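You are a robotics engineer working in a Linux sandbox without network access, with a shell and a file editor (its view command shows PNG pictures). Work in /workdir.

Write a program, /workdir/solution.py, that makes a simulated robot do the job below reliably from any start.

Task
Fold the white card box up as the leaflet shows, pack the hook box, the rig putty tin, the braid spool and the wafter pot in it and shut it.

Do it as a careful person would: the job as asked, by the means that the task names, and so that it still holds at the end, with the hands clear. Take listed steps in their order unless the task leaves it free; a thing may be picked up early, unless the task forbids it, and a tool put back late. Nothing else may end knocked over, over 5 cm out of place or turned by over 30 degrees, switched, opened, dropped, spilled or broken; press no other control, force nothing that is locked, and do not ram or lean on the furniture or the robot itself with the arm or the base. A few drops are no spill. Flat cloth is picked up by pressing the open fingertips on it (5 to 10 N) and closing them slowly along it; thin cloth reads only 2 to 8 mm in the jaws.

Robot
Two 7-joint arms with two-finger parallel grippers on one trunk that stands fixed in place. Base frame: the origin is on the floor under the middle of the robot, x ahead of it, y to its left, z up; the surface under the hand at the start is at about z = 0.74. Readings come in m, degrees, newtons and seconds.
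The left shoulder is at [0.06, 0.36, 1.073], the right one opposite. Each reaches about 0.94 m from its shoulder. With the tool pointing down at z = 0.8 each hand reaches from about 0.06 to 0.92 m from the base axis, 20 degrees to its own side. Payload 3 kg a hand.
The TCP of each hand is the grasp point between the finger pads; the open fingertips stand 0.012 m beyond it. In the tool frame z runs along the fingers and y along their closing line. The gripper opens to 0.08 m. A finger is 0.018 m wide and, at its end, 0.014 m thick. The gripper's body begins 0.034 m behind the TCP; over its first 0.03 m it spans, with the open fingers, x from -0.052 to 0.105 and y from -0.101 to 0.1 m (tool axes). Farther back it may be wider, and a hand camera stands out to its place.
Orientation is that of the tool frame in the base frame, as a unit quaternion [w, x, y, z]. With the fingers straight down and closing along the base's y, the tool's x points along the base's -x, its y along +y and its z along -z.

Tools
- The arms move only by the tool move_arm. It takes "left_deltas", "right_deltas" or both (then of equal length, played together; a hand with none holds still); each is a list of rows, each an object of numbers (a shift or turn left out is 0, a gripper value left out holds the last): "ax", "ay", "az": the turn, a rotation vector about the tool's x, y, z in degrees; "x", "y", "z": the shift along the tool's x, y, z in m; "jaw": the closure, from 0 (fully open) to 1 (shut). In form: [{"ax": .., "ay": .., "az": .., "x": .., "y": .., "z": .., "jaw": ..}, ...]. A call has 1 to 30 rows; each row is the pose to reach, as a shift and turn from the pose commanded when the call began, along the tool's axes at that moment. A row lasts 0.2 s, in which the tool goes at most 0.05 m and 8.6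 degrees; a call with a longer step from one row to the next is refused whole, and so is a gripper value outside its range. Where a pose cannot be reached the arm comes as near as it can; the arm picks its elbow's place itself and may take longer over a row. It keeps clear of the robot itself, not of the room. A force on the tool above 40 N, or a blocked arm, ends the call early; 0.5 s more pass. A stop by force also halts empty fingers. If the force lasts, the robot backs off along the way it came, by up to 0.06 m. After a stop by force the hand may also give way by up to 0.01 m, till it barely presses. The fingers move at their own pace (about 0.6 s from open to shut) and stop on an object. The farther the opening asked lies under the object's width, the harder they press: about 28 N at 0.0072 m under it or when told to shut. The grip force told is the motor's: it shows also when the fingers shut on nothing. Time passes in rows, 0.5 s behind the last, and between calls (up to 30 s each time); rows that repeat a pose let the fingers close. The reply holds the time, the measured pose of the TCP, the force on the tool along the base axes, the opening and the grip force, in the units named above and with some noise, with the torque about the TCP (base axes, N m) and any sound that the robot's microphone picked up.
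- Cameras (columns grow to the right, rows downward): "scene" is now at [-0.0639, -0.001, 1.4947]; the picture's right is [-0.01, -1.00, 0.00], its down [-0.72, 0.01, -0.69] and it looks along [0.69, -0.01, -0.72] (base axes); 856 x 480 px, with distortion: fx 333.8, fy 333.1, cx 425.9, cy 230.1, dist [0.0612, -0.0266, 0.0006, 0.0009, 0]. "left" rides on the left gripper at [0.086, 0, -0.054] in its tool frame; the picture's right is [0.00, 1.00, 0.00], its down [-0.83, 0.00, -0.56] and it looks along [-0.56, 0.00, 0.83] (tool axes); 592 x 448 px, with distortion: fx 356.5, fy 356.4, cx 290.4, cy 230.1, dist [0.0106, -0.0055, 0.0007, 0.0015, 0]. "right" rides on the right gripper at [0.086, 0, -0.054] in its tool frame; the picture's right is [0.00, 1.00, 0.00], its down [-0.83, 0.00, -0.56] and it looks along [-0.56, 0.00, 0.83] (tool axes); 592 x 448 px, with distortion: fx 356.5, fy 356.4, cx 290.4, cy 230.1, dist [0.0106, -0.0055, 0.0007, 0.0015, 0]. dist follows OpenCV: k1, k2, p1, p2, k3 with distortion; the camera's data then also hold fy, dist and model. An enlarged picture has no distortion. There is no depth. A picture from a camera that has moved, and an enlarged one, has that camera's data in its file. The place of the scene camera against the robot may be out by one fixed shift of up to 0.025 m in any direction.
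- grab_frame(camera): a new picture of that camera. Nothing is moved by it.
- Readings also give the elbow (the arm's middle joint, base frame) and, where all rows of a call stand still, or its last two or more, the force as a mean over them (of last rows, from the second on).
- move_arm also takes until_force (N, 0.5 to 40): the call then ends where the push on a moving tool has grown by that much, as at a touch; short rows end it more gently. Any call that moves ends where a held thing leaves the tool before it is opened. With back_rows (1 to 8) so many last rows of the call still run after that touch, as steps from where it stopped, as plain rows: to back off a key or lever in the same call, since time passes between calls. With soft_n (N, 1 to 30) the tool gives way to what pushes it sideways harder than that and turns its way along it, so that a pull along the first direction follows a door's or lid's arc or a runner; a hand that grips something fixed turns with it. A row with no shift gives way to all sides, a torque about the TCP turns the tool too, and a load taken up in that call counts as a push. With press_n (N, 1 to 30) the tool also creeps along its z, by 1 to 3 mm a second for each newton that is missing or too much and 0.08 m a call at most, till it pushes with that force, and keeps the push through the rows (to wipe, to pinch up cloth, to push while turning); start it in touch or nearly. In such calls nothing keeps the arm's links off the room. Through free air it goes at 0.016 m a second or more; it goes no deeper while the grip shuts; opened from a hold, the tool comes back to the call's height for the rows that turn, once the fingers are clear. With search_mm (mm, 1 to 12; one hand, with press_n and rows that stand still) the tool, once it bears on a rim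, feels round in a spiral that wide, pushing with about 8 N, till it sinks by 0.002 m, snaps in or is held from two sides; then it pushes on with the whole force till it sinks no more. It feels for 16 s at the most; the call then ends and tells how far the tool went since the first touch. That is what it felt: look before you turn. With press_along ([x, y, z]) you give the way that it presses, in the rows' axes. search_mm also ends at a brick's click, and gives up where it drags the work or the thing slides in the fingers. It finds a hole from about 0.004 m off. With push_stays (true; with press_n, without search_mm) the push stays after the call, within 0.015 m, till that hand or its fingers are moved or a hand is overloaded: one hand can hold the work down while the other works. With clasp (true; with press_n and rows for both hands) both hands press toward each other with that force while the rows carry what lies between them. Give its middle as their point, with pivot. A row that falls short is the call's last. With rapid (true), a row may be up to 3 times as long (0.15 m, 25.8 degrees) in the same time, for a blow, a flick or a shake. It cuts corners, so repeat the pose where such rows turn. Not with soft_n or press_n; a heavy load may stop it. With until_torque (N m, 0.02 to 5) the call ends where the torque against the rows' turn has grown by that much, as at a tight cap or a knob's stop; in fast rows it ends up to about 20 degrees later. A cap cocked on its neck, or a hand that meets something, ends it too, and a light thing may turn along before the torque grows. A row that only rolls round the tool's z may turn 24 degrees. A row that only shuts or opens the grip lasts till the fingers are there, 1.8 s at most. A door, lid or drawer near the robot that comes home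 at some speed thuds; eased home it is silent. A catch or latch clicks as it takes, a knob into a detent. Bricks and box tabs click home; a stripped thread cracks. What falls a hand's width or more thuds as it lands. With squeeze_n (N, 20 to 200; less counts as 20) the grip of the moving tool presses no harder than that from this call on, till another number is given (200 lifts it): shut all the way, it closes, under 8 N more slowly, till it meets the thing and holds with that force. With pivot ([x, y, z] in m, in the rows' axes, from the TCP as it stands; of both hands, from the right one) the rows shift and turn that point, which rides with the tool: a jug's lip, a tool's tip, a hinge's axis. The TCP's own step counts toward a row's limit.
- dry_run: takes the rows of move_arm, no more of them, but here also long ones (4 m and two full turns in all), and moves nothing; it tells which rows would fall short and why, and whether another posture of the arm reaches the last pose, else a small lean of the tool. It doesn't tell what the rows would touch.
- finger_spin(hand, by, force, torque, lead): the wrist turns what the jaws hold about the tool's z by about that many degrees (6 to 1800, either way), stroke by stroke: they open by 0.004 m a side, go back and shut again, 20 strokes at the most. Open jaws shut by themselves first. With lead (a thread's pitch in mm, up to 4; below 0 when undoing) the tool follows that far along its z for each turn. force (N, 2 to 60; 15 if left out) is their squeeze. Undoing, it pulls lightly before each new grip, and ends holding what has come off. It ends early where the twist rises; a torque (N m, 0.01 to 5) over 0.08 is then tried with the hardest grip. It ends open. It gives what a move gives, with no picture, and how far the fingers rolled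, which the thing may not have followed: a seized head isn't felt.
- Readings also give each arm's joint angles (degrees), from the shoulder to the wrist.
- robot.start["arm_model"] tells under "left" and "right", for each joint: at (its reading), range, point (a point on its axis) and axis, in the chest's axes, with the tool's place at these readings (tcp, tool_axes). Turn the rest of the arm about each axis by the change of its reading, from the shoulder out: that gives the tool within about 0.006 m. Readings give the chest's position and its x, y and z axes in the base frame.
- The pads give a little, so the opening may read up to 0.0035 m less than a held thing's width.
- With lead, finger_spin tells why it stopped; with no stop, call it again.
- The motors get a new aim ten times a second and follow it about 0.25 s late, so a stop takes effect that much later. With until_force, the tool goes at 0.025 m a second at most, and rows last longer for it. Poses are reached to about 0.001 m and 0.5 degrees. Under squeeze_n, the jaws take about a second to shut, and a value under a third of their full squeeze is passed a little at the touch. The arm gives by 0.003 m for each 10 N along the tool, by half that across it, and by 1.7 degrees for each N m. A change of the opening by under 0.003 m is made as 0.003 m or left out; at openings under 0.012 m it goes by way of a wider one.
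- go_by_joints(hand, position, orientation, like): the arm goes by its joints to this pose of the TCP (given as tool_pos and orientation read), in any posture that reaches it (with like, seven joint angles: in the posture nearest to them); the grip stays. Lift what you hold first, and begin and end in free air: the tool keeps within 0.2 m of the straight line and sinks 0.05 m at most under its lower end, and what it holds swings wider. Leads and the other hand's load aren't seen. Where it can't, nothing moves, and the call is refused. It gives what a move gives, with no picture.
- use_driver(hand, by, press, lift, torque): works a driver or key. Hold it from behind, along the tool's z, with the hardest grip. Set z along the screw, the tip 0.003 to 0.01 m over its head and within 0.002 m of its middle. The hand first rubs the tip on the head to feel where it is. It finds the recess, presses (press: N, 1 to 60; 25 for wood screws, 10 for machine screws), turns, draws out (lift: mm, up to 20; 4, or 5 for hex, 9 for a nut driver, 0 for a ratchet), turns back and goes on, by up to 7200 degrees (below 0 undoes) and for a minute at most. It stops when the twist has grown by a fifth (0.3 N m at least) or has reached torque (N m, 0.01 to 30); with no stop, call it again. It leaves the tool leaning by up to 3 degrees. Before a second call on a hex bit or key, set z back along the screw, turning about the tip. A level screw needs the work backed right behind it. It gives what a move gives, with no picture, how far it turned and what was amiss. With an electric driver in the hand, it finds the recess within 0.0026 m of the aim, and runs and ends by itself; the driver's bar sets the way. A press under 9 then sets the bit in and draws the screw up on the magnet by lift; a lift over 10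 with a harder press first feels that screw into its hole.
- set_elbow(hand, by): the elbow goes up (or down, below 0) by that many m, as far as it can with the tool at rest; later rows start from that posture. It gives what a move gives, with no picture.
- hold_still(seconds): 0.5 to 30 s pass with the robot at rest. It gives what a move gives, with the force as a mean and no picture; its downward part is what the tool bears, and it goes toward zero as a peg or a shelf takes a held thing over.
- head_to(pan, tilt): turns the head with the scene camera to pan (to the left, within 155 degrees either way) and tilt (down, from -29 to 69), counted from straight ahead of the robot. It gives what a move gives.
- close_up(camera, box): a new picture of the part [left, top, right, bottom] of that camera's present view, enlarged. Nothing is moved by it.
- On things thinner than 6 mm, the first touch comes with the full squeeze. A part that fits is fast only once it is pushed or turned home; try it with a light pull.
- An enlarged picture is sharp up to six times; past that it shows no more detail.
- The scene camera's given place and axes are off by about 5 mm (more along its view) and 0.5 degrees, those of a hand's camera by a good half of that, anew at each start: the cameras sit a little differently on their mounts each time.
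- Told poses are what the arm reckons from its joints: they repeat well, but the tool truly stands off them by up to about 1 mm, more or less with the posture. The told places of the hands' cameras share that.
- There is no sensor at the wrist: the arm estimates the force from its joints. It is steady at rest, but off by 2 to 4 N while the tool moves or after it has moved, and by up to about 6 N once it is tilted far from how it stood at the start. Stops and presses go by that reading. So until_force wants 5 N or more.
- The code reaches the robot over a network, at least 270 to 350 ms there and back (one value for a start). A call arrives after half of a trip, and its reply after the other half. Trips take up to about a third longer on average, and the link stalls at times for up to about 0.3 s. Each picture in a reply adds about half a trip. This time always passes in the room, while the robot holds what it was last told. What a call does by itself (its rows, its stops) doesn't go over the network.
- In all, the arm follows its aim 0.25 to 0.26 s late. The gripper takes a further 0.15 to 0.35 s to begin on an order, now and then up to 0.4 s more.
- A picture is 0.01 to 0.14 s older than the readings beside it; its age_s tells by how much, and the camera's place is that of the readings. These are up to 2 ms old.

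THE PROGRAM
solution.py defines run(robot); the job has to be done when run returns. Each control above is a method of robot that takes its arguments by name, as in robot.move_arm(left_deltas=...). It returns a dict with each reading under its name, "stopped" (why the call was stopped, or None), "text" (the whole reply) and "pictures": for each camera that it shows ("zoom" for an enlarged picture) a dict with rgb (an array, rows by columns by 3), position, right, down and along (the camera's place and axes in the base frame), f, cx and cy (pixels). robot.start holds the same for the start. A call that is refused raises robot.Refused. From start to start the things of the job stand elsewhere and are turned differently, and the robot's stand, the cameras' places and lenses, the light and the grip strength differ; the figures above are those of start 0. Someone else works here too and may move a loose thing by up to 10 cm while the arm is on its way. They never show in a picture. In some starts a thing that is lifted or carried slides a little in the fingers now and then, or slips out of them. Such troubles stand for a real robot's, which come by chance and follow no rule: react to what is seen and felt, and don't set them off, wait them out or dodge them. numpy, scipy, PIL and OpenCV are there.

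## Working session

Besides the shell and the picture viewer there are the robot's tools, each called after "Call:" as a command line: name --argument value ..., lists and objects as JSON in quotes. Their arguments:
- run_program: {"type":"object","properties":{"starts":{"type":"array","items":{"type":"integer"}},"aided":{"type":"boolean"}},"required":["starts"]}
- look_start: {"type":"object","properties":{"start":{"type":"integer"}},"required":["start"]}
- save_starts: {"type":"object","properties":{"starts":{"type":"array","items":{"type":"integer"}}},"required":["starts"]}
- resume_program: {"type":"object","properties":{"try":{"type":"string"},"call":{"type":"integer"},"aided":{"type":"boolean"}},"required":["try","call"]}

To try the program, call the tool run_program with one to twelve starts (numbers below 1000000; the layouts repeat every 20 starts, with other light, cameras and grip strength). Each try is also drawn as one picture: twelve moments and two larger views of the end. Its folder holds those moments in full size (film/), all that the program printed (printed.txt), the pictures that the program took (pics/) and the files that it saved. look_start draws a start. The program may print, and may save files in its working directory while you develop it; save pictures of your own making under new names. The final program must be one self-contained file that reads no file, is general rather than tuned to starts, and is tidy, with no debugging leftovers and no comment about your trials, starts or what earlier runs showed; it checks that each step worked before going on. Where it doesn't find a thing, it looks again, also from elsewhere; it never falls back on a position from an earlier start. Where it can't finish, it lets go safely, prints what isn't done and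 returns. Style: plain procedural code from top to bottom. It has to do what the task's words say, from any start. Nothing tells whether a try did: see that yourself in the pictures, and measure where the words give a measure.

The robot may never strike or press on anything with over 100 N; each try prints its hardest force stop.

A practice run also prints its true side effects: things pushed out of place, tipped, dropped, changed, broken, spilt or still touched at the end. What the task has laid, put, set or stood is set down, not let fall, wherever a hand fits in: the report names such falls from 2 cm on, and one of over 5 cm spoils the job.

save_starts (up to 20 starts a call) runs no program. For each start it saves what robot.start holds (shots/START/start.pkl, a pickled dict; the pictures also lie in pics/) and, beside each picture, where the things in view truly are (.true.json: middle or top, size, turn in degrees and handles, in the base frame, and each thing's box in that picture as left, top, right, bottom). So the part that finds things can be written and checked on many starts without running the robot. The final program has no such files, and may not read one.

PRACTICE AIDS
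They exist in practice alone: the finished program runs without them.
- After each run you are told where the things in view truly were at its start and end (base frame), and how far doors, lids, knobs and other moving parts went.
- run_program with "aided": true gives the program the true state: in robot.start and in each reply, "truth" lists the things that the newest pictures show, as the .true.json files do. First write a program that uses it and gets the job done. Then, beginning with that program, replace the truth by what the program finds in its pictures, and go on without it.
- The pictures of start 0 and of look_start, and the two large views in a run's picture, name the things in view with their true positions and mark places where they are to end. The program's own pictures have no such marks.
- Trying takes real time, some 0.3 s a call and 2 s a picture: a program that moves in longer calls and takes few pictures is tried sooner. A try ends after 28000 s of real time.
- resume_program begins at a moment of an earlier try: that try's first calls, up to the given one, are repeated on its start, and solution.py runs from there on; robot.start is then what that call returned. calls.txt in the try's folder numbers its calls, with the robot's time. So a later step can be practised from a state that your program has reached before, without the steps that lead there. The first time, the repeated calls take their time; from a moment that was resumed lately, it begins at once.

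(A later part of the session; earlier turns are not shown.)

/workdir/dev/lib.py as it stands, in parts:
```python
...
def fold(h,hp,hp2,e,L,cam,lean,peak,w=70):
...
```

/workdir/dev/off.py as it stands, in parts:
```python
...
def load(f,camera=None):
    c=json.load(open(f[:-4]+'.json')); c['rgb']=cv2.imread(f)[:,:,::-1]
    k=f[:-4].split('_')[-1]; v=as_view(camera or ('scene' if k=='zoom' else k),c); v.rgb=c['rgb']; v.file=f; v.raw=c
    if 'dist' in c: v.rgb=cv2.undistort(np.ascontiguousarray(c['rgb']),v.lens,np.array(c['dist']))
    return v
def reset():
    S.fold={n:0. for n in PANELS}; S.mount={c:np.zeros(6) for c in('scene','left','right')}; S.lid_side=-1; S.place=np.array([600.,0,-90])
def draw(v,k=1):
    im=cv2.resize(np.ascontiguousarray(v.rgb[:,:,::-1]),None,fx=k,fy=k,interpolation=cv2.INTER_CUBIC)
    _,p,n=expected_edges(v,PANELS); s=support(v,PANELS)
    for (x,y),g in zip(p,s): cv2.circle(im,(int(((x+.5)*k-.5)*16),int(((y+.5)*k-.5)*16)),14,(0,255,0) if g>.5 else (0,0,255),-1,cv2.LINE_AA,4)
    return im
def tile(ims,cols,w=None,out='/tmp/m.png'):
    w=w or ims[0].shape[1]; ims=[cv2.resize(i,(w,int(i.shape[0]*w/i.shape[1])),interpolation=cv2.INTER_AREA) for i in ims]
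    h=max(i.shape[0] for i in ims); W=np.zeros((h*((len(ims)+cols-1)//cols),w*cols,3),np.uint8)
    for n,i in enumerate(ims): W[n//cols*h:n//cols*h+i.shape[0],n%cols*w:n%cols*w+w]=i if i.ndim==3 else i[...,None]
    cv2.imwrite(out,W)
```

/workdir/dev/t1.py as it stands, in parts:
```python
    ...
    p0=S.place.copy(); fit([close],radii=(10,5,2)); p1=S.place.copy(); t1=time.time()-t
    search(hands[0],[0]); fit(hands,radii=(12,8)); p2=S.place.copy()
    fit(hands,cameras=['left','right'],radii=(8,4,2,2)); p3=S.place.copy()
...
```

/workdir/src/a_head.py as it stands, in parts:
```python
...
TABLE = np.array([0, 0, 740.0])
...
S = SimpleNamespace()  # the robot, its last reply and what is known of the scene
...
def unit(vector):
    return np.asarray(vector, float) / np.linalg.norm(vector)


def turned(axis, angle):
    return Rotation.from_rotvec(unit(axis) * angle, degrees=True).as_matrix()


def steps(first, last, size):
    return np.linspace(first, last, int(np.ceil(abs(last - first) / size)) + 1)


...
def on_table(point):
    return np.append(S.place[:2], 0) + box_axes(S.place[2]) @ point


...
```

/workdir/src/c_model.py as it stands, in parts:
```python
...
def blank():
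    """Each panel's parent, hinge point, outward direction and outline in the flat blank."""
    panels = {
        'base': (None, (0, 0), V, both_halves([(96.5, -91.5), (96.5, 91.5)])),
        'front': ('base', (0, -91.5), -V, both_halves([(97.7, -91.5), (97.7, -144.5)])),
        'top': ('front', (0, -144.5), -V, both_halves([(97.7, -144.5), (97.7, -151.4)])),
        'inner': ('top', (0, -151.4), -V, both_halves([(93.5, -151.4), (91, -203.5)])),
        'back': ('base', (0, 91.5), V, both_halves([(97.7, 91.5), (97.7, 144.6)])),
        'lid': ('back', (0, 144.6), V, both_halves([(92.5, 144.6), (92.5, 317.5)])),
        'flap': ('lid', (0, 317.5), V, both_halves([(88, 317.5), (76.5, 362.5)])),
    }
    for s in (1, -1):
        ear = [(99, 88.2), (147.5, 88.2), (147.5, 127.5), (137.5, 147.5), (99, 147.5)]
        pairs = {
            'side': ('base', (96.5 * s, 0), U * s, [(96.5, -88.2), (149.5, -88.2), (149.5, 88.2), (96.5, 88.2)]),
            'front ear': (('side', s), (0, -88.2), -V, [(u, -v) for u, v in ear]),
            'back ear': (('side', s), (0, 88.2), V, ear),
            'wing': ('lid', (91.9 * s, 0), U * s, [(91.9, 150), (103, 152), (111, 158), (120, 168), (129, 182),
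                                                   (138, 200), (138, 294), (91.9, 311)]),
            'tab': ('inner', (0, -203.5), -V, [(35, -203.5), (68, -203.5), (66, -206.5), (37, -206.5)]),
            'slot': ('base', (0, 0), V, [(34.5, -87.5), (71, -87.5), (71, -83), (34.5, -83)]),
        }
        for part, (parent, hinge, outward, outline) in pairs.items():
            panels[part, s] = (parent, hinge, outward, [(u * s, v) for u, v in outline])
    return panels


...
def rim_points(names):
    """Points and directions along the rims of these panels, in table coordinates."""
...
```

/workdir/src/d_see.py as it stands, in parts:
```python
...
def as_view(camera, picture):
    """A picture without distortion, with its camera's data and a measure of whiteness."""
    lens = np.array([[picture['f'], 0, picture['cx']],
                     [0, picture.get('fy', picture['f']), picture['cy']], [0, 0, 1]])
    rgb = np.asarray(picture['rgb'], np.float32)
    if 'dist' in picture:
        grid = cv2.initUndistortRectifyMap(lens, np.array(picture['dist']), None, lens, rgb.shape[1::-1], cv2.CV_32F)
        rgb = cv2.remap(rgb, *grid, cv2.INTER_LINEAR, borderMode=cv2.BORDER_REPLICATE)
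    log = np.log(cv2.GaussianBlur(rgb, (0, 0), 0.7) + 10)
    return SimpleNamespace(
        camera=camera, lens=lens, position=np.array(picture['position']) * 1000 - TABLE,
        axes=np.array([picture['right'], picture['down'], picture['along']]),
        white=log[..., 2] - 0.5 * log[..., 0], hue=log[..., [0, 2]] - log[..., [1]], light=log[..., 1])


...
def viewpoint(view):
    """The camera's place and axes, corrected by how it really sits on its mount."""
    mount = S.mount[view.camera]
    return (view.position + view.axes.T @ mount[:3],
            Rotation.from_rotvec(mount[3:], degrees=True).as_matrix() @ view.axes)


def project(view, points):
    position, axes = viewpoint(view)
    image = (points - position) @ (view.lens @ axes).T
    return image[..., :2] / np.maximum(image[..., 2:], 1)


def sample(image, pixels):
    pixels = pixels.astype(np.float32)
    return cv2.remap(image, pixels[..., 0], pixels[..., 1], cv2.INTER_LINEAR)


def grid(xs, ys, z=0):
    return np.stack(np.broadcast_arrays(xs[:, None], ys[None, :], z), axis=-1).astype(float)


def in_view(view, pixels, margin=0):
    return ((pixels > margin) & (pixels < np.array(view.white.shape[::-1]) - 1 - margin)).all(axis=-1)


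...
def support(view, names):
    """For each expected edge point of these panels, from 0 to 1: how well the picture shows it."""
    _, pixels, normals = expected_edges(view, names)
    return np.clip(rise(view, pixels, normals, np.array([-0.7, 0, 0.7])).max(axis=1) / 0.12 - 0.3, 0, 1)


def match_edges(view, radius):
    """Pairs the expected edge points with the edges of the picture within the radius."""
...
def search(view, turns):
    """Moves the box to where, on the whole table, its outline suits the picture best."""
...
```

View /tmp/m.png

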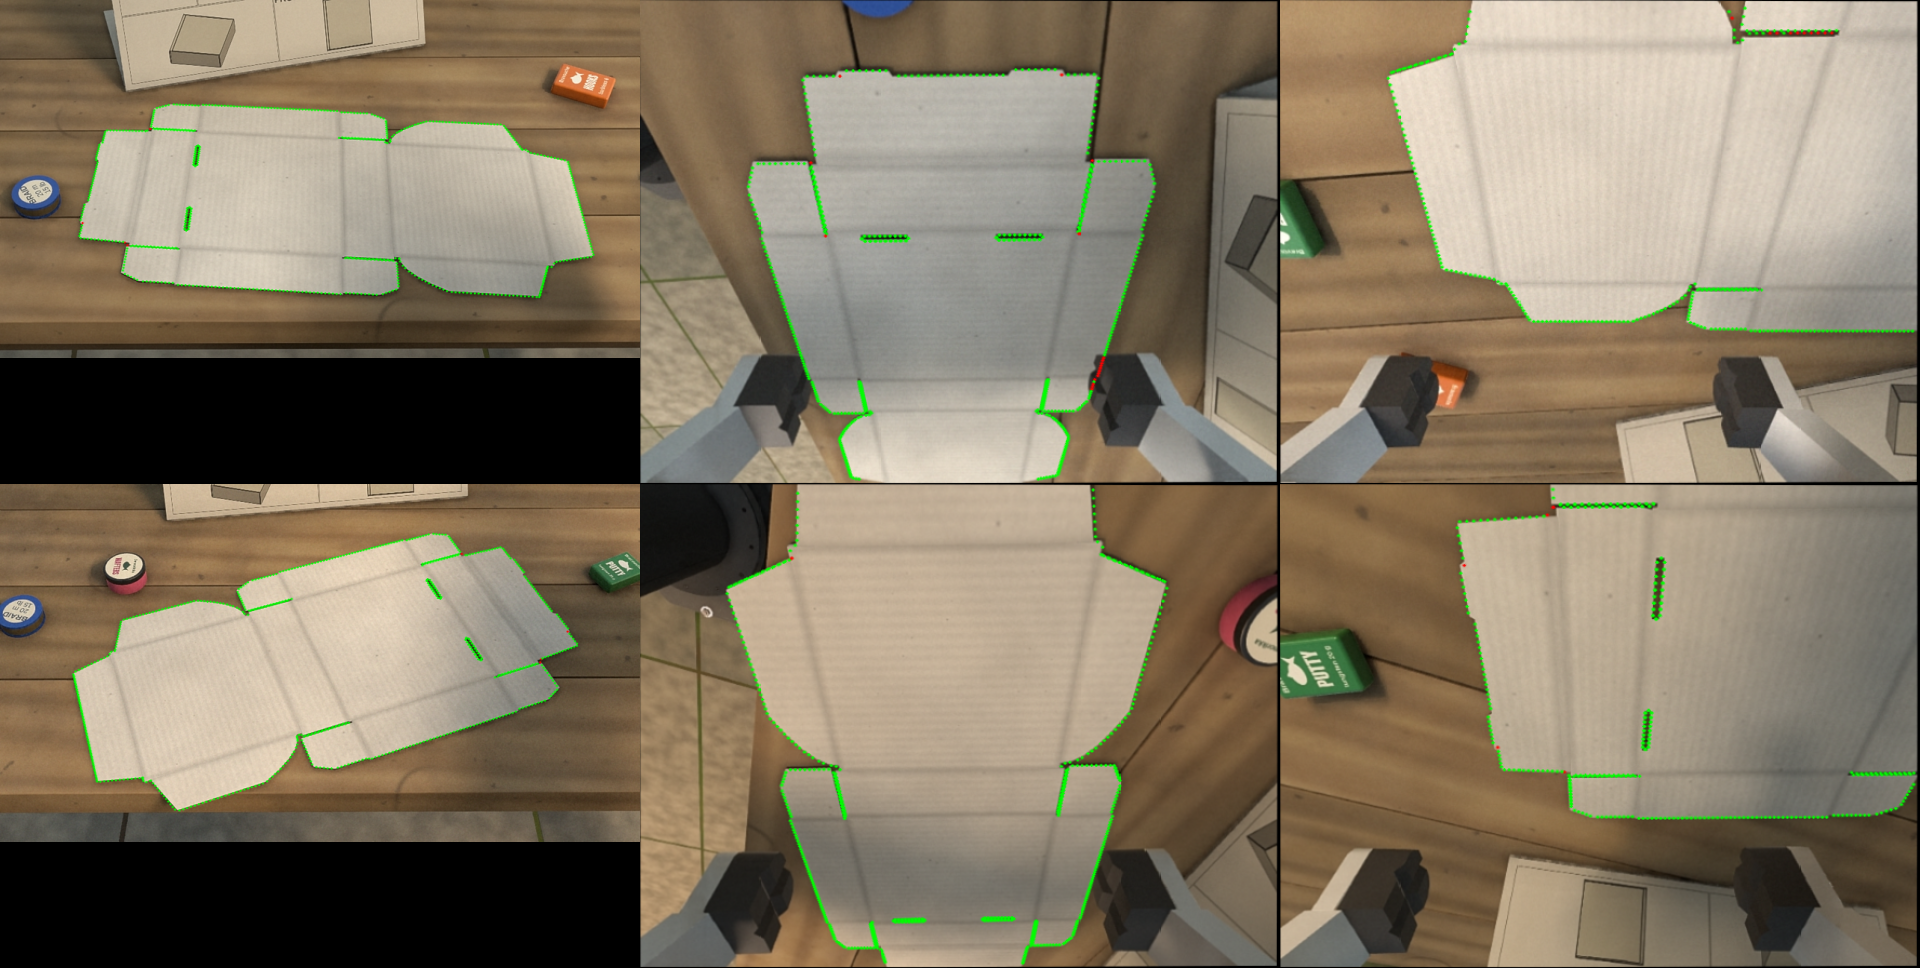

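```bash
cat > /workdir/dev/t2.py <<'EOF'
exec(open('/workdir/dev/off.py').read())
from collections import defaultdict
R=defaultdict(list)
for d in sorted(glob.glob('/workdir/runs/063_*')):
    fs=sorted(glob.glob(d+'/pics/*.png'))[3:]; vs=[load(f) for f in fs]; reset()
    S.place,S.mount,S.lid_side=pickle.load(open(d+'/cal.pkl','rb')); p=S.place.copy()
    for v in vs[2:7]:
        c,px,n=match_edges(v,3); P,D=rim_points(PANELS); names=[k for k in PANELS for _ in SOLIDS[k][1]]; loc=np.vstack([SOLIDS[k][1] for k in PANELS])
        out=np.cross(D[c],Z); J=((project(v,P[c]+out)-project(v,P[c]))*n).sum(1); r=((px-project(v,P[c]))*n).sum(1)/np.abs(J)
        for i,x,j in zip(c,r,J):
            k=names[i]; k=k if isinstance(k,str) else k[0]; l=loc[i]
            if abs(j)>0.9: R[k,round(abs(l[3]),2),round(abs(l[4]),2),int(abs(l[0])//25*25) if abs(l[4])>.5 else -1,int(l[1]//25*25),int(l[2])].append(-x)
    o=[]
    for v in vs[:3]: S.place=p.copy(); fit([v],radii=(3,2)); o.append(S.place-p)
    print(*o)
for k in sorted(R):
    if len(R[k])>15: print(k,len(R[k]),'%.2f'%np.median(R[k]),end=' | ')
EOF
cd /workdir; python3 dev/t2.py
```

```text
[ 1.11  1.01 -0.  ] [1.09 0.58 0.05] [0. 0. 0.]
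[0.64 0.87 0.05] [0.73 0.39 0.03] [-0.  0.  0.]
[0.61 0.52 0.03] [0.36 0.18 0.04] [-0. -0.  0.]
[0.67 0.35 0.1 ] [0.6  0.18 0.01] [-0.02  0.   -0.  ]
[ 0.9   0.83 -0.06] [ 0.58  0.5  -0.02] [ 0.01 -0.   -0.  ]
('back', np.float64(0.0), np.float64(1.0), 75, 75, 3) 40 -0.75 | ('back', np.float64(0.0), np.float64(1.0), 75, 100, 0) 18 -0.39 | ('back', np.float64(0.0), np.float64(1.0), 75, 100, 3) 120 -0.72 | ('back', np.float64(0.0), np.float64(1.0), 75, 125, 3) 100 -0.72 | ('back ear', np.float64(0.0), np.float64(1.0), 75, 75, 0) 42 -0.77 | ('back ear', np.float64(0.0), np.float64(1.0), 75, 75, 3) 59 -0.49 | ('back ear', np.float64(0.0), np.float64(1.0), 75, 100, 0) 84 -0.73 | ('back ear', np.float64(0.0), np.float64(1.0), 75, 100, 3) 120 -0.27 | ('back ear', np.float64(0.0), np.float64(1.0), 75, 125, 0) 60 -0.71 | ('back ear', np.float64(0.0), np.float64(1.0), 75, 125, 3) 98 -0.47 | ('back ear', np.float64(0.0), np.float64(1.0), 125, 75, 3) 45 0.50 | ('back ear', np.float64(0.0), np.float64(1.0), 125, 100, 3) 90 0.69 | ('back ear', np.float64(0.45), np.float64(0.89), 125, 125, 0) 20 0.68 | ('back ear', np.float64(0.45), np.float64(0.89), 125, 125, 3) 75 0.44 | ('back ear', np.float64(1.0), np.float64(0.0), -1, 125, 3) 138 0.48 | ('flap', np.float64(0.25), np.float64(0.97), 75, 300, 3) 40 -0.22 | ('flap', np.float64(0.25), np.float64(0.97), 75, 325, 0) 30 -0.40 | ('flap', np.float64(0.25), np.float64(0.97), 75, 325, 3) 112 -0.25 | ('flap', np.float64(0.25), np.float64(0.97), 75, 350, 3) 30 -0.67 | ('flap', np.float64(1.0), np.float64(0.0), -1, 350, 0) 38 0.00 | ('flap', np.float64(1.0), np.float64(0.0), -1, 350, 3) 342 0.08 | ('front', np.float64(0.0), np.float64(1.0), 75, -150, 3) 100 0.00 | ('front', np.float64(0.0), np.float64(1.0), 75, -125, 0) 18 -0.20 | ('front', np.float64(0.0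), np.float64(1.0), 75, -125, 3) 120 0.00 | ('front', np.float64(0.0), np.float64(1.0), 75, -100, 3) 40 -0.35 | ('front ear', np.float64(0.0), np.float64(1.0), 75, -150, 0) 70 0.00 | ('front ear', np.float64(0.0), np.float64(1.0), 75, -150, 3) 100 -0.57 | ('front ear', np.float64(0.0), np.float64(1.0), 75, -125, 0) 84 0.00 | ('front ear', np.float64(0.0), np.float64(1.0), 75, -125, 3) 120 -0.60 | ('front ear', np.float64(0.0), np.float64(1.0), 75, -100, 0) 42 -0.21 | ('front ear', np.float64(0.0), np.float64(1.0), 75, -100, 3) 60 -0.40 | ('front ear', np.float64(0.0), np.float64(1.0), 125, -125, 3) 90 0.00 | ('front ear', np.float64(0.0), np.float64(1.0), 125, -100, 3) 45 0.00 | ('front ear', np.float64(0.45), np.float64(0.89), 125, -150, 3) 75 0.64 | ('front ear', np.float64(1.0), np.float64(0.0), -1, -150, 0) 69 1.57 | ('front ear', np.float64(1.0), np.float64(0.0), -1, -150, 3) 214 1.54 | ('inner', np.float64(0.05), np.float64(1.0), 75, -225, 3) 20 -0.19 | ('inner', np.float64(0.05), np.float64(1.0), 75, -200, 3) 120 0.00 | ('inner', np.float64(0.05), np.float64(1.0), 75, -175, 3) 120 0.22 | ('inner', np.float64(1.0), np.float64(0.0), -1, -225, 0) 30 -0.21 | ('inner', np.float64(1.0), np.float64(0.0), -1, -225, 3) 380 -0.19 | ('lid', np.float64(0.0), np.float64(1.0), 75, 300, 3) 20 0.91 | ('lid', np.float64(1.0), np.float64(0.0), -1, 300, 3) 18 0.78 | ('side', np.float64(0.0), np.float64(1.0), 125, -100, 3) 45 0.00 | ('side', np.float64(0.0), np.float64(1.0), 125, -75, 3) 90 0.00 | ('side', np.float64(0.0), np.float64(1.0), 125, -50, 3) 105 0.00 | ('side', np.float64(0.0), np.float64(1.0), 125, -25, 3) 90 0.11 | ('side', np.float64(0.0), np.float64(1.0), 125, 0, 3) 90 0.22 | ('side', np.float64(0.0), np.float64(1.0), 125, 25, 3) 99 0.00 | ('side', np.float64(0.0), np.float64(1.0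), 125, 50, 3) 78 0.28 | ('side', np.float64(0.0), np.float64(1.0), 125, 75, 3) 43 0.27 | ('side', np.float64(1.0), np.float64(0.0), -1, -100, 3) 17 2.11 | ('slot', np.float64(0.0), np.float64(1.0), 25, -100, 3) 48 0.72 | ('slot', np.float64(0.0), np.float64(1.0), 50, -100, 3) 48 0.21 | ('slot', np.float64(1.0), np.float64(0.0), -1, -100, 3) 1080 0.44 | ('tab', np.float64(1.0), np.float64(0.0), -1, -225, 0) 17 -0.20 | ('tab', np.float64(1.0), np.float64(0.0), -1, -225, 3) 196 -0.15 | ('wing', np.float64(0.0), np.float64(1.0), 125, 200, 3) 90 -0.42 | ('wing', np.float64(0.0), np.float64(1.0), 125, 225, 3) 90 -0.33 | ('wing', np.float64(0.0), np.float64(1.0), 125, 250, 3) 90 -0.23 | ('wing', np.float64(0.0), np.float64(1.0), 125, 275, 3) 75 -0.21 | ('wing', np.float64(0.45), np.float64(0.89), 125, 175, 3) 80 -0.26 | ('wing', np.float64(0.54), np.float64(0.84), 100, 150, 3) 32 -0.35 | ('wing', np.float64(0.54), np.float64(0.84), 125, 175, 3) 34 -0.27 | ('wing', np.float64(0.67), np.float64(0.74), 100, 150, 3) 27 -0.25 | ('wing', np.float64(0.8), np.float64(0.6), 100, 150, 3) 20 -0.81 | ('wing', np.float64(0.94), np.float64(0.35), -1, 275, 0) 44 -0.46 | ('wing', np.float64(0.94), np.float64(0.35), -1, 275, 3) 85 -0.43 | ('wing', np.float64(0.94), np.float64(0.35), -1, 300, 0) 88 0.14 | ('wing', np.float64(0.94), np.float64(0.35), -1, 300, 3) 195 0.14 | ('wing', np.float64(0.98), np.float64(0.18), -1, 150, 3) 40 -0.24 | 
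```

```bash
cd /workdir/src && python3 - <<'EOF'
s=open('c_model.py').read()
s=s.replace("ear = [(99, 88.2), (147.5, 88.2), (147.5, 127.5), (137.5, 147.5), (99, 147.5)]","ear = [(99.5, 88.2), (147.8, 88.2), (147.8, 128), (137.8, 148.3), (99.5, 148.3)]")
s=s.replace("[(97.7, 91.5), (97.7, 144.6)]","[(97.2, 91.5), (97.2, 144.6)]").replace("(92.5, 144.6), (92.5, 317.5)","(92.8, 144.6), (92.8, 317.5)")
s=s.replace("[(34.5, -87.5), (71, -87.5), (71, -83), (34.5, -83)]","[(34, -87.8), (71.2, -87.8), (71.2, -82.7), (34, -82.7)]")
open('c_model.py','w').write(s)
s=open('d_see.py').read()
s=s.replace("picture['cx']],","picture['cx'] - 0.5],").replace("picture['cy']], [0, 0, 1]])","picture['cy'] - 0.5], [0, 0, 1]])")
s+='''def scan(view, hinge, low, high):
    """Sets a hinge to the angle in this range at which its panel suits the picture best."""
    def score(angle):
        S.fold[hinge] = angle
        return (support(view, [hinge]) - 0.35).sum()

    S.fold[hinge] = max(steps(low, high, 0.7 if hinge == 'lid' else 2), key=score)


'''
open('d_see.py','w').write(s)
EOF
cd /workdir; python3 dev/t1.py; for r in 039 047 055 058 061; do ls runs/${r}_start0/pics/*zoom.png | tr '\n' ' '; grep -E "done|back wall|packed|end" runs/${r}_start0/printed.txt | sed 's/F:.*o[0-9]* //' ; done
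```

```text
_start27 [-24.   5.   2.] [-22.89   4.12   0.86] [ 1.44 -1.28  0.35] [1.38 0.68 0.25] [1.37 0.69 0.25] t 0.7 2.8
    [  1.47 -15.42   8.39  -0.16  -0.07  -0.38] [ 1.24 -0.08 -2.62 -0.27 -0.03 -0.35] [ 5.13  1.92 -6.44 -0.14  0.23  0.19] [0.99 0.97 0.96 0.98 0.76]
_start32 [ 25. -19.   1.] [ 18.33 -18.48   0.48] [ 1.75 -2.37  0.96] [ 1.07 -0.03  0.58] [ 1.08 -0.03  0.58] t 0.6 2.6
    [-13.69   8.58  -6.7    0.3    0.33  -0.01] [ 2.4   0.25  3.81  0.06 -0.23 -0.28] [ 2.73  1.12  6.18 -0.2  -0.2   0.01] [0.99 1.   0.99 0.99 0.98]
_start33 [21. -4.  0.] [18.48 -1.1  -0.08] [ 1.32 -1.42 -0.19] [-0.28 -1.28  0.15] [-0.27 -1.28  0.14] t 0.7 2.0
    [ 3.71 16.95 -1.93 -0.06  0.25  0.19] [ 0.09 -4.59  3.68  0.14  0.19 -0.23] [-1.67  2.14  5.12 -0.39 -0.09  0.28] [0.99 1.   0.96 0.98 1.  ]
_start49 [ 21. -15.  -1.] [ 16.72 -15.37   0.08] [-0.54  0.73 -0.21] [-0.33 -0.59 -0.05] [-0.34 -0.59 -0.05] t 0.7 2.1
    [-12.33  -0.54 -10.78   0.75   0.15  -0.24] [-1.27  0.95  1.9  -0.03 -0.29  0.62] [ 0.22 -0.14 -2.73  0.06  0.19  0.12] [0.99 0.91 0.99 0.99 1.  ]
_start50 [-13.   9.   0.] [-13.68   9.    -0.11] [-1.64 -0.84  0.15] [-0.48 -0.62  0.25] [-0.48 -0.63  0.25] t 0.6 2.2
    [10.21 -3.38  8.2  -0.34  0.08  0.32] [ 0.58  1.38 -1.51 -0.06 -0.1   0.08] [ 0.44  1.77  3.15 -0.2   0.3  -0.17] [0.99 0.99 1.   0.96 0.99]
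runs/039_start0/pics/191_zoom.png runs/039_start0/pics/208_zoom.png runs/047_start0/pics/226_zoom.png runs/047_start0/pics/229_zoom.png runs/047_start0/pics/250_zoom.png runs/047_start0/pics/257_zoom.png runs/047_start0/pics/273_zoom.png runs/047_start0/pics/278_zoom.png runs/047_start0/pics/293_zoom.png runs/047_start0/pics/299_zoom.png  bend 162 [ 59.1 260.4  14. ] F [2.5 0.5 2. ] rlw=161
 bend 70 [101.6 260.4  33.5] F [-0.8  1.9 -0.6] rlw=96
done t=482 rlw=96
 bend 162 [-59.2 260.5  15. ] F [-6.1 -0.5  2.8] llw=158 rlw=96
 bend 70 [-101.6  260.6   32.2] F [-0.4  0.8 -1.2] llw=94 rlw=96
done t=537 llw=94 rlw=96
 bend 172 [-37.6 283.9   8.8] F [-0.9  3.1  3.3] llw=94 lf=170 rlw=96
 bend 70 [-38.  327.6  32.2] F [-1.  -0.2 -1. ] llw=94 lf=101 rlw=96
done t=593 llw=94 lf=101 rlw=96
runs/055_start0/pics/280_zoom.png runs/055_start0/pics/283_zoom.png runs/055_start0/pics/301_zoom.png runs/055_start0/pics/313_zoom.png runs/055_start0/pics/337_zoom.png  bend 110 [-36.7 305.7  32.3] F [ 2.4  5.7 -0.9] lbe=84 llw=94 ls=89 lf=110 rbe=84 rlw=96 rs=89
 bend 45 [-37.  338.4  24.2] F [ 0.3 -0.2 -0.4] lbe=84 llw=94 ls=89 lf=64 rbe=84 rlw=96 rs=89
done t=588 llw=94 ls=89 lf=64 rlw=96 rs=89
back wall t=660 bw=31 lbe=85 llw=94 lf=64 rbe=84 rlw=96
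runs/058_start0/pics/340_zoom.png runs/058_start0/pics/343_zoom.png runs/058_start0/pics/357_zoom.png runs/058_start0/pics/372_zoom.png runs/058_start0/pics/390_zoom.png runs/058_start0/pics/405_zoom.png runs/058_start0/pics/409_zoom.png packed t=783 bw=29 lbe=84 llw=94 lid=-1 lf=58 rbe=84 rlw=96
runs/061_start0/pics/411_zoom.png runs/061_start0/pics/414_zoom.png runs/061_start0/pics/425_zoom.png runs/061_start0/pics/428_zoom.png runs/061_start0/pics/435_zoom.png runs/061_start0/pics/439_zoom.png runs/061_start0/pics/443_zoom.png runs/061_start0/pics/450_zoom.png runs/061_start0/pics/453_zoom.png end t=857 bw=89 lid=94 lf=86
end t=888 bw=89 lid=94 lf=86
```

```bash
cd /workdir; sed -i 's/search(hands\[0\],\[0\]); fit(hands,radii=(12,8)); p2/search(hands[0],[0]); fit(hands,radii=(14,)); p2/; s/cameras=\[.left.,.right.\],radii=(8,4,2,2)/cameras=["left","right"],radii=(16,12,9,6,4)/' dev/t1.py; python3 dev/t1.py; cat > dev/t3.py <<'EOF'
exec(open('/workdir/dev/off.py').read())
reset(); P='/workdir/runs/%s_start0/pics/%s_zoom.png'
v=load(P%('034','015')); S.place=np.array([479.,-13,-90]); search(v,range(-6,7,2)); fit([v],radii=(10,6)); fit([v],cameras=['scene'],radii=(6,3,2)); print(S.place,S.mount['scene'])
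ims=[]
def t(r,n,exp,scans,far=False):
    v=load(P%(r,n)); S.fold.update(exp); t0=time.time()
    if far: search(v,range(-6,7,2))
    fit([v],radii=(10,6,3)); s0=support(v,PANELS).mean()
    for h,(a,b) in scans.items(): scan(v,h,a,b)
    a=np.array([S.fold[h] for h in scans])
    hs=[h for h in PANELS if abs(S.fold[h])>0.01 and h[0] not in('tab','slot')]
    fit([v],hs,radii=(4,3,2)); print(r,n,S.place,'%.2f %.2f'%(s0,support(v,PANELS).mean()),a,*['%s%s=%.0f'%(h if isinstance(h,str) else h[0],'' if isinstance(h,str) else '+-'[h[1]<0],S.fold[h]) for h in hs],'t%.1f'%(time.time()-t0)); ims.append(draw(v))
FE,BE='front ear','back ear'
t('034','042',{('side',1):80},{('side',1):(0,130),(FE,1):(-30,30),(BE,1):(-30,30)})
t('034','068',{('side',-1):80},{('side',-1):(0,130),(FE,-1):(-30,30),(BE,-1):(-30,30)})
t('034','099',{(FE,1):90,(FE,-1):90},{(FE,1):(-30,130),(FE,-1):(-30,130)})
t('034','127',{(BE,1):90,(BE,-1):90},{(BE,1):(-30,130),(BE,-1):(-30,130)})
t('034','150',{'front':40},{'front':(0,110)})
t('039','208',{'front':90,'top':83,'inner':96},{'front':(0,110)})
t('047','226',{},{},True)
t('047','257',{('wing',1):90},{('wing',1):(0,130)},True)
t('047','278',{('wing',-1):90},{('wing',-1):(0,130)})
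t('055','301',{'flap':60},{'flap':(0,130)})
t('055','313',{},{},True)
t('055','337',{'back':30},{'back':(0,100),'lid':(-20,40),'flap':(20,130)})
t('058','409',{},{'flap':(20,130)})
t('061','453',{'back':89,'lid':92,'flap':87},{'back':(40,100),'lid':(40,100)})
tile([ims[i] for i in(1,3,4,5,8,9,11,12,13)],3,640)
EOF
python3 dev/t3.py
```

```text
_start27 [-24.   5.   2.] [-22.89   4.12   0.86] [ 2.1  -1.23  0.3 ] [1.01 0.23 0.12] [1.37 0.69 0.26] t 0.7 2.7
    [  1.45 -15.44   8.42  -0.15  -0.07  -0.38] [ 1.24 -0.07 -2.63 -0.27 -0.03 -0.35] [ 5.13  1.93 -6.43 -0.14  0.23  0.19] [0.99 0.97 0.96 0.98 0.75]
_start32 [ 25. -19.   1.] [ 18.33 -18.48   0.48] [ 1.25 -2.42  0.85] [0.93 0.05 0.64] [ 1.06 -0.02  0.59] t 0.7 2.4
    [-13.72   8.7   -6.66   0.29   0.33  -0.01] [ 2.36  0.18  3.8   0.07 -0.23 -0.27] [ 2.78  1.13  6.18 -0.2  -0.2   0.02] [0.99 1.   0.99 0.99 0.98]
_start33 [21. -4.  0.] [18.48 -1.1  -0.08] [ 0.98 -1.68 -0.19] [-0.33 -1.22  0.15] [-0.27 -1.27  0.15] t 0.6 2.0
    [ 3.82 17.08 -1.88 -0.07  0.26  0.19] [ 0.08 -4.59  3.67  0.14  0.19 -0.23] [-1.67  2.14  5.13 -0.39 -0.09  0.28] [0.99 1.   0.96 0.98 1.  ]
_start49 [ 21. -15.  -1.] [ 16.72 -15.37   0.08] [-0.5   0.71 -0.15] [-0.32 -0.54 -0.05] [-0.34 -0.59 -0.05] t 0.7 2.0
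    [-12.37  -0.57 -10.78   0.75   0.15  -0.23] [-1.22  0.98  1.89 -0.04 -0.28  0.62] [ 0.23 -0.1  -2.73  0.06  0.19  0.12] [0.99 0.91 0.99 0.98 1.  ]
_start50 [-13.   9.   0.] [-13.68   9.    -0.11] [-1.76 -1.05  0.16] [-0.37 -0.65  0.22] [-0.49 -0.63  0.25] t 0.6 2.1
    [10.24 -3.36  8.21 -0.34  0.08  0.33] [ 0.56  1.34 -1.5  -0.05 -0.1   0.09] [ 0.45  1.77  3.15 -0.2   0.3  -0.17] [0.99 0.99 1.   0.96 0.99]
[478.86 -22.8  -92.58] [ 0.04  4.85  5.21  0.16 -0.2   0.19]
034 042 [482.96 -23.93 -94.38] 0.69 0.96 [ 88. -14. -16.] side+=87 front ear+=-14 back ear+=-14 t0.5
034 068 [479.47 -23.5  -93.28] 0.81 0.95 [ 86. -12. -14.] side+=86 front ear+=-14 back ear+=-14 side-=86 front ear-=-11 back ear-=-13 t0.6
034 099 [479.28 -23.73 -93.38] 0.81 0.95 [84. 84.] side+=87 front ear+=83 back ear+=-14 side-=86 front ear-=84 back ear-=-13 t0.6
034 127 [479.3  -23.72 -93.06] 0.84 0.96 [86. 86.] side+=87 front ear+=83 back ear+=85 side-=86 front ear-=84 back ear-=85 t0.7
034 150 [478.81 -25.91 -93.23] 0.62 0.88 [44.] front=46 side+=86 front ear+=83 back ear+=84 side-=84 front ear-=84 back ear-=84 t0.5
039 208 [481.3  -26.31 -93.16] 0.67 0.76 [90.] front=89 top=48 inner=126 side+=86 front ear+=83 back ear+=84 side-=89 front ear-=84 back ear-=84 t0.6
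047 226 [469.55 128.44 -89.66] 0.31 0.47 [] front=89 top=52 inner=113 side+=89 front ear+=59 back ear+=84 side-=89 front ear-=84 back ear-=84 t0.6
047 257 [467.77 124.01 -89.3 ] 0.82 0.92 [94.] front=89 top=18 inner=145 side+=89 front ear+=60 back ear+=85 wing+=95 side-=89 front ear-=84 back ear-=85 t0.7
047 278 [466.76 125.55 -89.92] 0.89 0.91 [96.] front=89 top=20 inner=141 side+=89 front ear+=61 back ear+=85 wing+=94 side-=89 front ear-=84 back ear-=85 wing-=95 t0.5
055 301 [464.44 128.33 -89.65] 0.86 0.91 [64.] front=89 top=19 inner=139 flap=63 side+=89 front ear+=62 back ear+=85 wing+=95 side-=89 front ear-=84 back ear-=85 wing-=95 t0.6
055 313 [501.3  -17.26 -89.36] 0.89 0.88 [] front=89 top=5 inner=146 flap=63 side+=89 front ear+=65 back ear+=85 wing+=94 side-=90 front ear-=84 back ear-=85 wing-=95 t0.6
055 337 [502.   -17.03 -89.29] 0.88 0.88 [28.    3.72 62.  ] front=88 top=7 inner=145 back=31 lid=-0 flap=64 side+=89 front ear+=66 back ear+=86 wing+=94 side-=90 front ear-=84 back ear-=86 wing-=95 t0.9
058 409 [502.15 -18.85 -89.15] 0.63 0.86 [56.] front=89 top=6 inner=147 back=29 lid=-1 flap=58 side+=90 front ear+=67 back ear+=85 wing+=94 side-=90 front ear-=84 back ear-=85 wing-=95 t0.6
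061 453 [502.68 -21.05 -88.91] 0.63 0.47 [40. 40.] front=89 top=6 inner=150 back=47 lid=31 flap=92 side+=90 front ear+=68 back ear+=85 wing+=87 side-=90 front ear-=84 back ear-=85 wing-=98 t0.7
```

View /tmp/m.png

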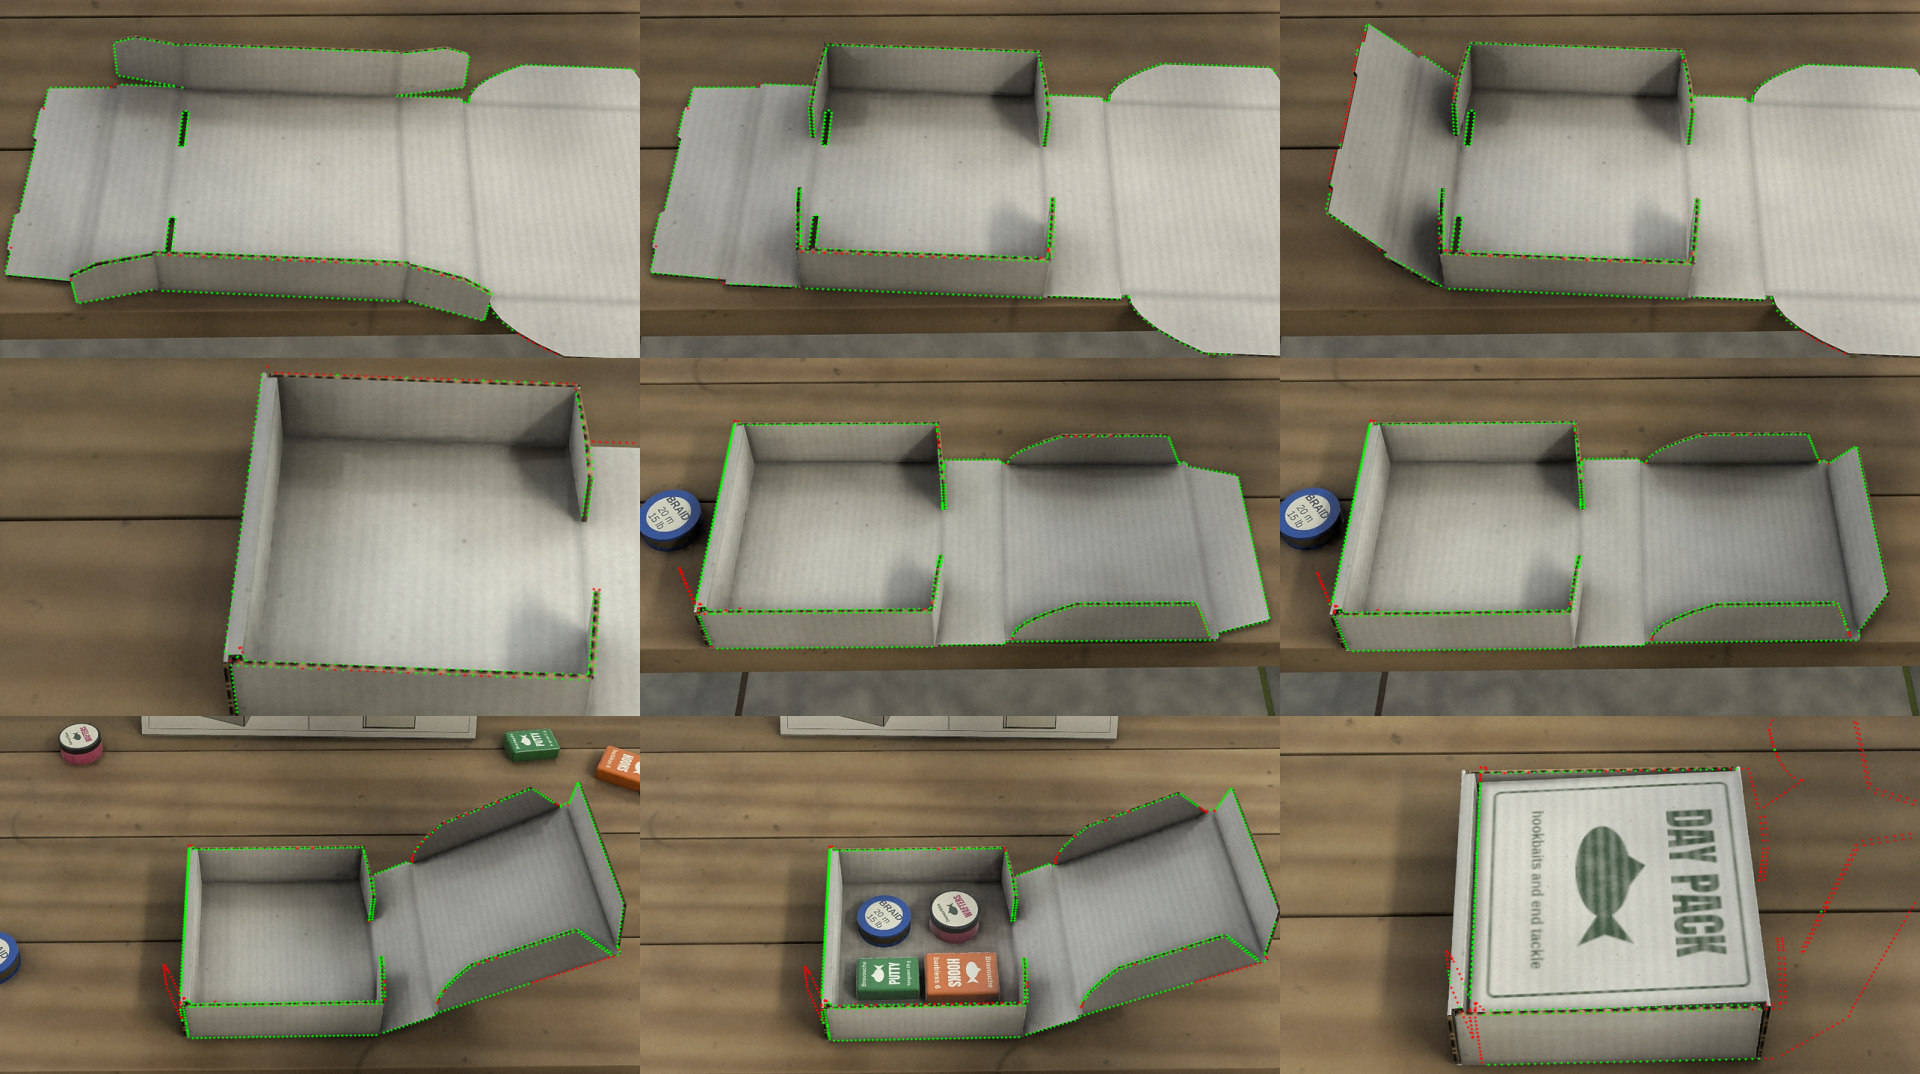

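```bash
cat > /workdir/dev/t4.py <<'EOF'
exec(open('/workdir/dev/off.py').read())
def col(v,P):
    px=project(v,np.array(P,float)[None]); 
    if not in_view(v,px,2).all(): return np.full(3,np.nan)
    return np.median(np.dstack([sample(v.hue,px),sample(v.light,px)])[0],axis=0)
ims=[]
for d in sorted(glob.glob('/workdir/runs/063_*')):
    fs=sorted(glob.glob(d+'/pics/*.png'))[3:]; vs=[load(f) for f in fs]; reset(); T=pickle.load(open(d+'/truth.pkl','rb'))
    S.place,S.mount,S.lid_side=pickle.load(open(d+'/cal.pkl','rb'))
    for v in [vs[1]]+vs[7:]:
        out=[]; wood=None
        for n in('hook box','rig putty tin','braid spool','wafter pot'):
            c=np.array(T[n]['centre'])*1000-TABLE; c[2]*=2; a=np.radians(np.arange(0,360,20)); ring=np.c_[np.cos(a),np.sin(a),0*a]
            w=col(v,c*[1,1,0]+ring*55)
            if n[0] in'hr':
                R=turned(Z,T[n]['yaw']); s=np.array(T[n]['size'])*500; k=col(v,[c+R@[i*(s[0]-4),j*(s[1]-4),0] for i in(-1,1) for j in(-1,-.5,0,.5,1)])
            else: k=col(v,c+ring*(23.5 if n[0]=='b' else 24))
            if not np.isnan(k-w).any():
                out.append('%s %s'%(n[0],k-w))
                if n[0]=='w':
                    e=unit((viewpoint(v)[0]-c)*[1,1,0]); out.append('pink %s label %s'%(col(v,[c+e*26-Z*z for z in(12,15,18)])-w,col(v,c+ring*19)-w))
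        print(d[-2:],v.camera[0],*out, 'card %s'%(col(v,[on_table((0,y,3)) for y in(-50,0,50,200)])-w) if v.camera=='scene' else '')
        if v.camera!='scene': ims.append(v.rgb[:,:,::-1])
    v=vs[1]; px=project(v,grid(steps(1100,250,3),steps(850,-850,3))); h=sample(v.hue,px); w=np.median(h[100:220,100:460].reshape(-1,2),axis=0)
    ims.append(np.hstack([sample(v.rgb,px)[:,:,::-1]])); ims.append(np.clip(np.linalg.norm(h-w,axis=2)*500,0,255).astype(np.uint8))
tile(ims,5,384)
EOF
cd /workdir; python3 dev/t4.py
```

```text
27 s h [ 0.23 -0.11  0.08] r [-0.52 -0.09  0.13] b [-0.4   0.69 -0.14] w [-0.12  0.17 -0.03] pink [ 0.59  0.41 -0.51] label [-0.16  0.19  0.59] card [-0.14  0.21  0.61]
27 l b [-0.36  0.64 -0.14] w [-0.1   0.15 -0.1 ] pink [ 0.48  0.47 -0.6 ] label [-0.13  0.15  0.63] 
32 s h [ 0.31 -0.2   0.07] r [-0.6  -0.07  0.16] b [-0.45  0.72 -0.18] w [-0.12  0.16  0.15] pink [ 0.6   0.41 -0.39] label [-0.15  0.19  0.71] card [-0.14  0.21  0.68]
32 r h [ 0.47 -1.68 -0.04] r [-0.62 -0.05  0.16] 
32 l w [-0.15  0.2  -0.35] pink [ 0.44  0.57 -0.82] label [-0.14  0.15  0.68] 
33 s h [ 0.36 -0.18  0.01] r [-0.79 -0.23  0.05] b [-0.49  0.71 -0.27] w [-0.11  0.12  0.03] pink [ 0.56  0.47 -0.2 ] label [-0.14  0.18  0.66] card [-0.15  0.22  0.63]
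33 r h [ 0.46 -1.91 -0.1 ] 
33 l w [-0.14  0.19 -0.29] pink [ 0.44  0.55 -1.15] label [-0.14  0.16  0.65] 
49 s h [ 0.32 -0.39  0.04] r [-0.84 -0.32 -0.03] b [-0.41  0.66 -0.23] w [-0.1   0.13 -0.07] pink [ 0.52  0.48 -0.27] label [-0.16  0.18  0.64] card [-0.17  0.23  0.61]
49 r h [ 0.49 -1.74 -0.08] 
49 l w [-0.13  0.17 -0.3 ] pink [ 0.53  0.47 -1.13] label [-0.14  0.14  0.59] 
50 s h [ 0.27 -0.18 -0.03] r [-0.49 -0.15  0.05] b [-0.54  0.77 -0.19] w [-0.12  0.16  0.05] pink [ 0.58  0.42 -0.34] label [-0.17  0.19  0.67] card [-0.17  0.22  0.48]
50 r h [ 0.45 -1.11 -0.11] 
50 l w [-0.14  0.18 -0.33] pink [ 0.46  0.5  -0.72] label [-0.14  0.14  0.64] 
```

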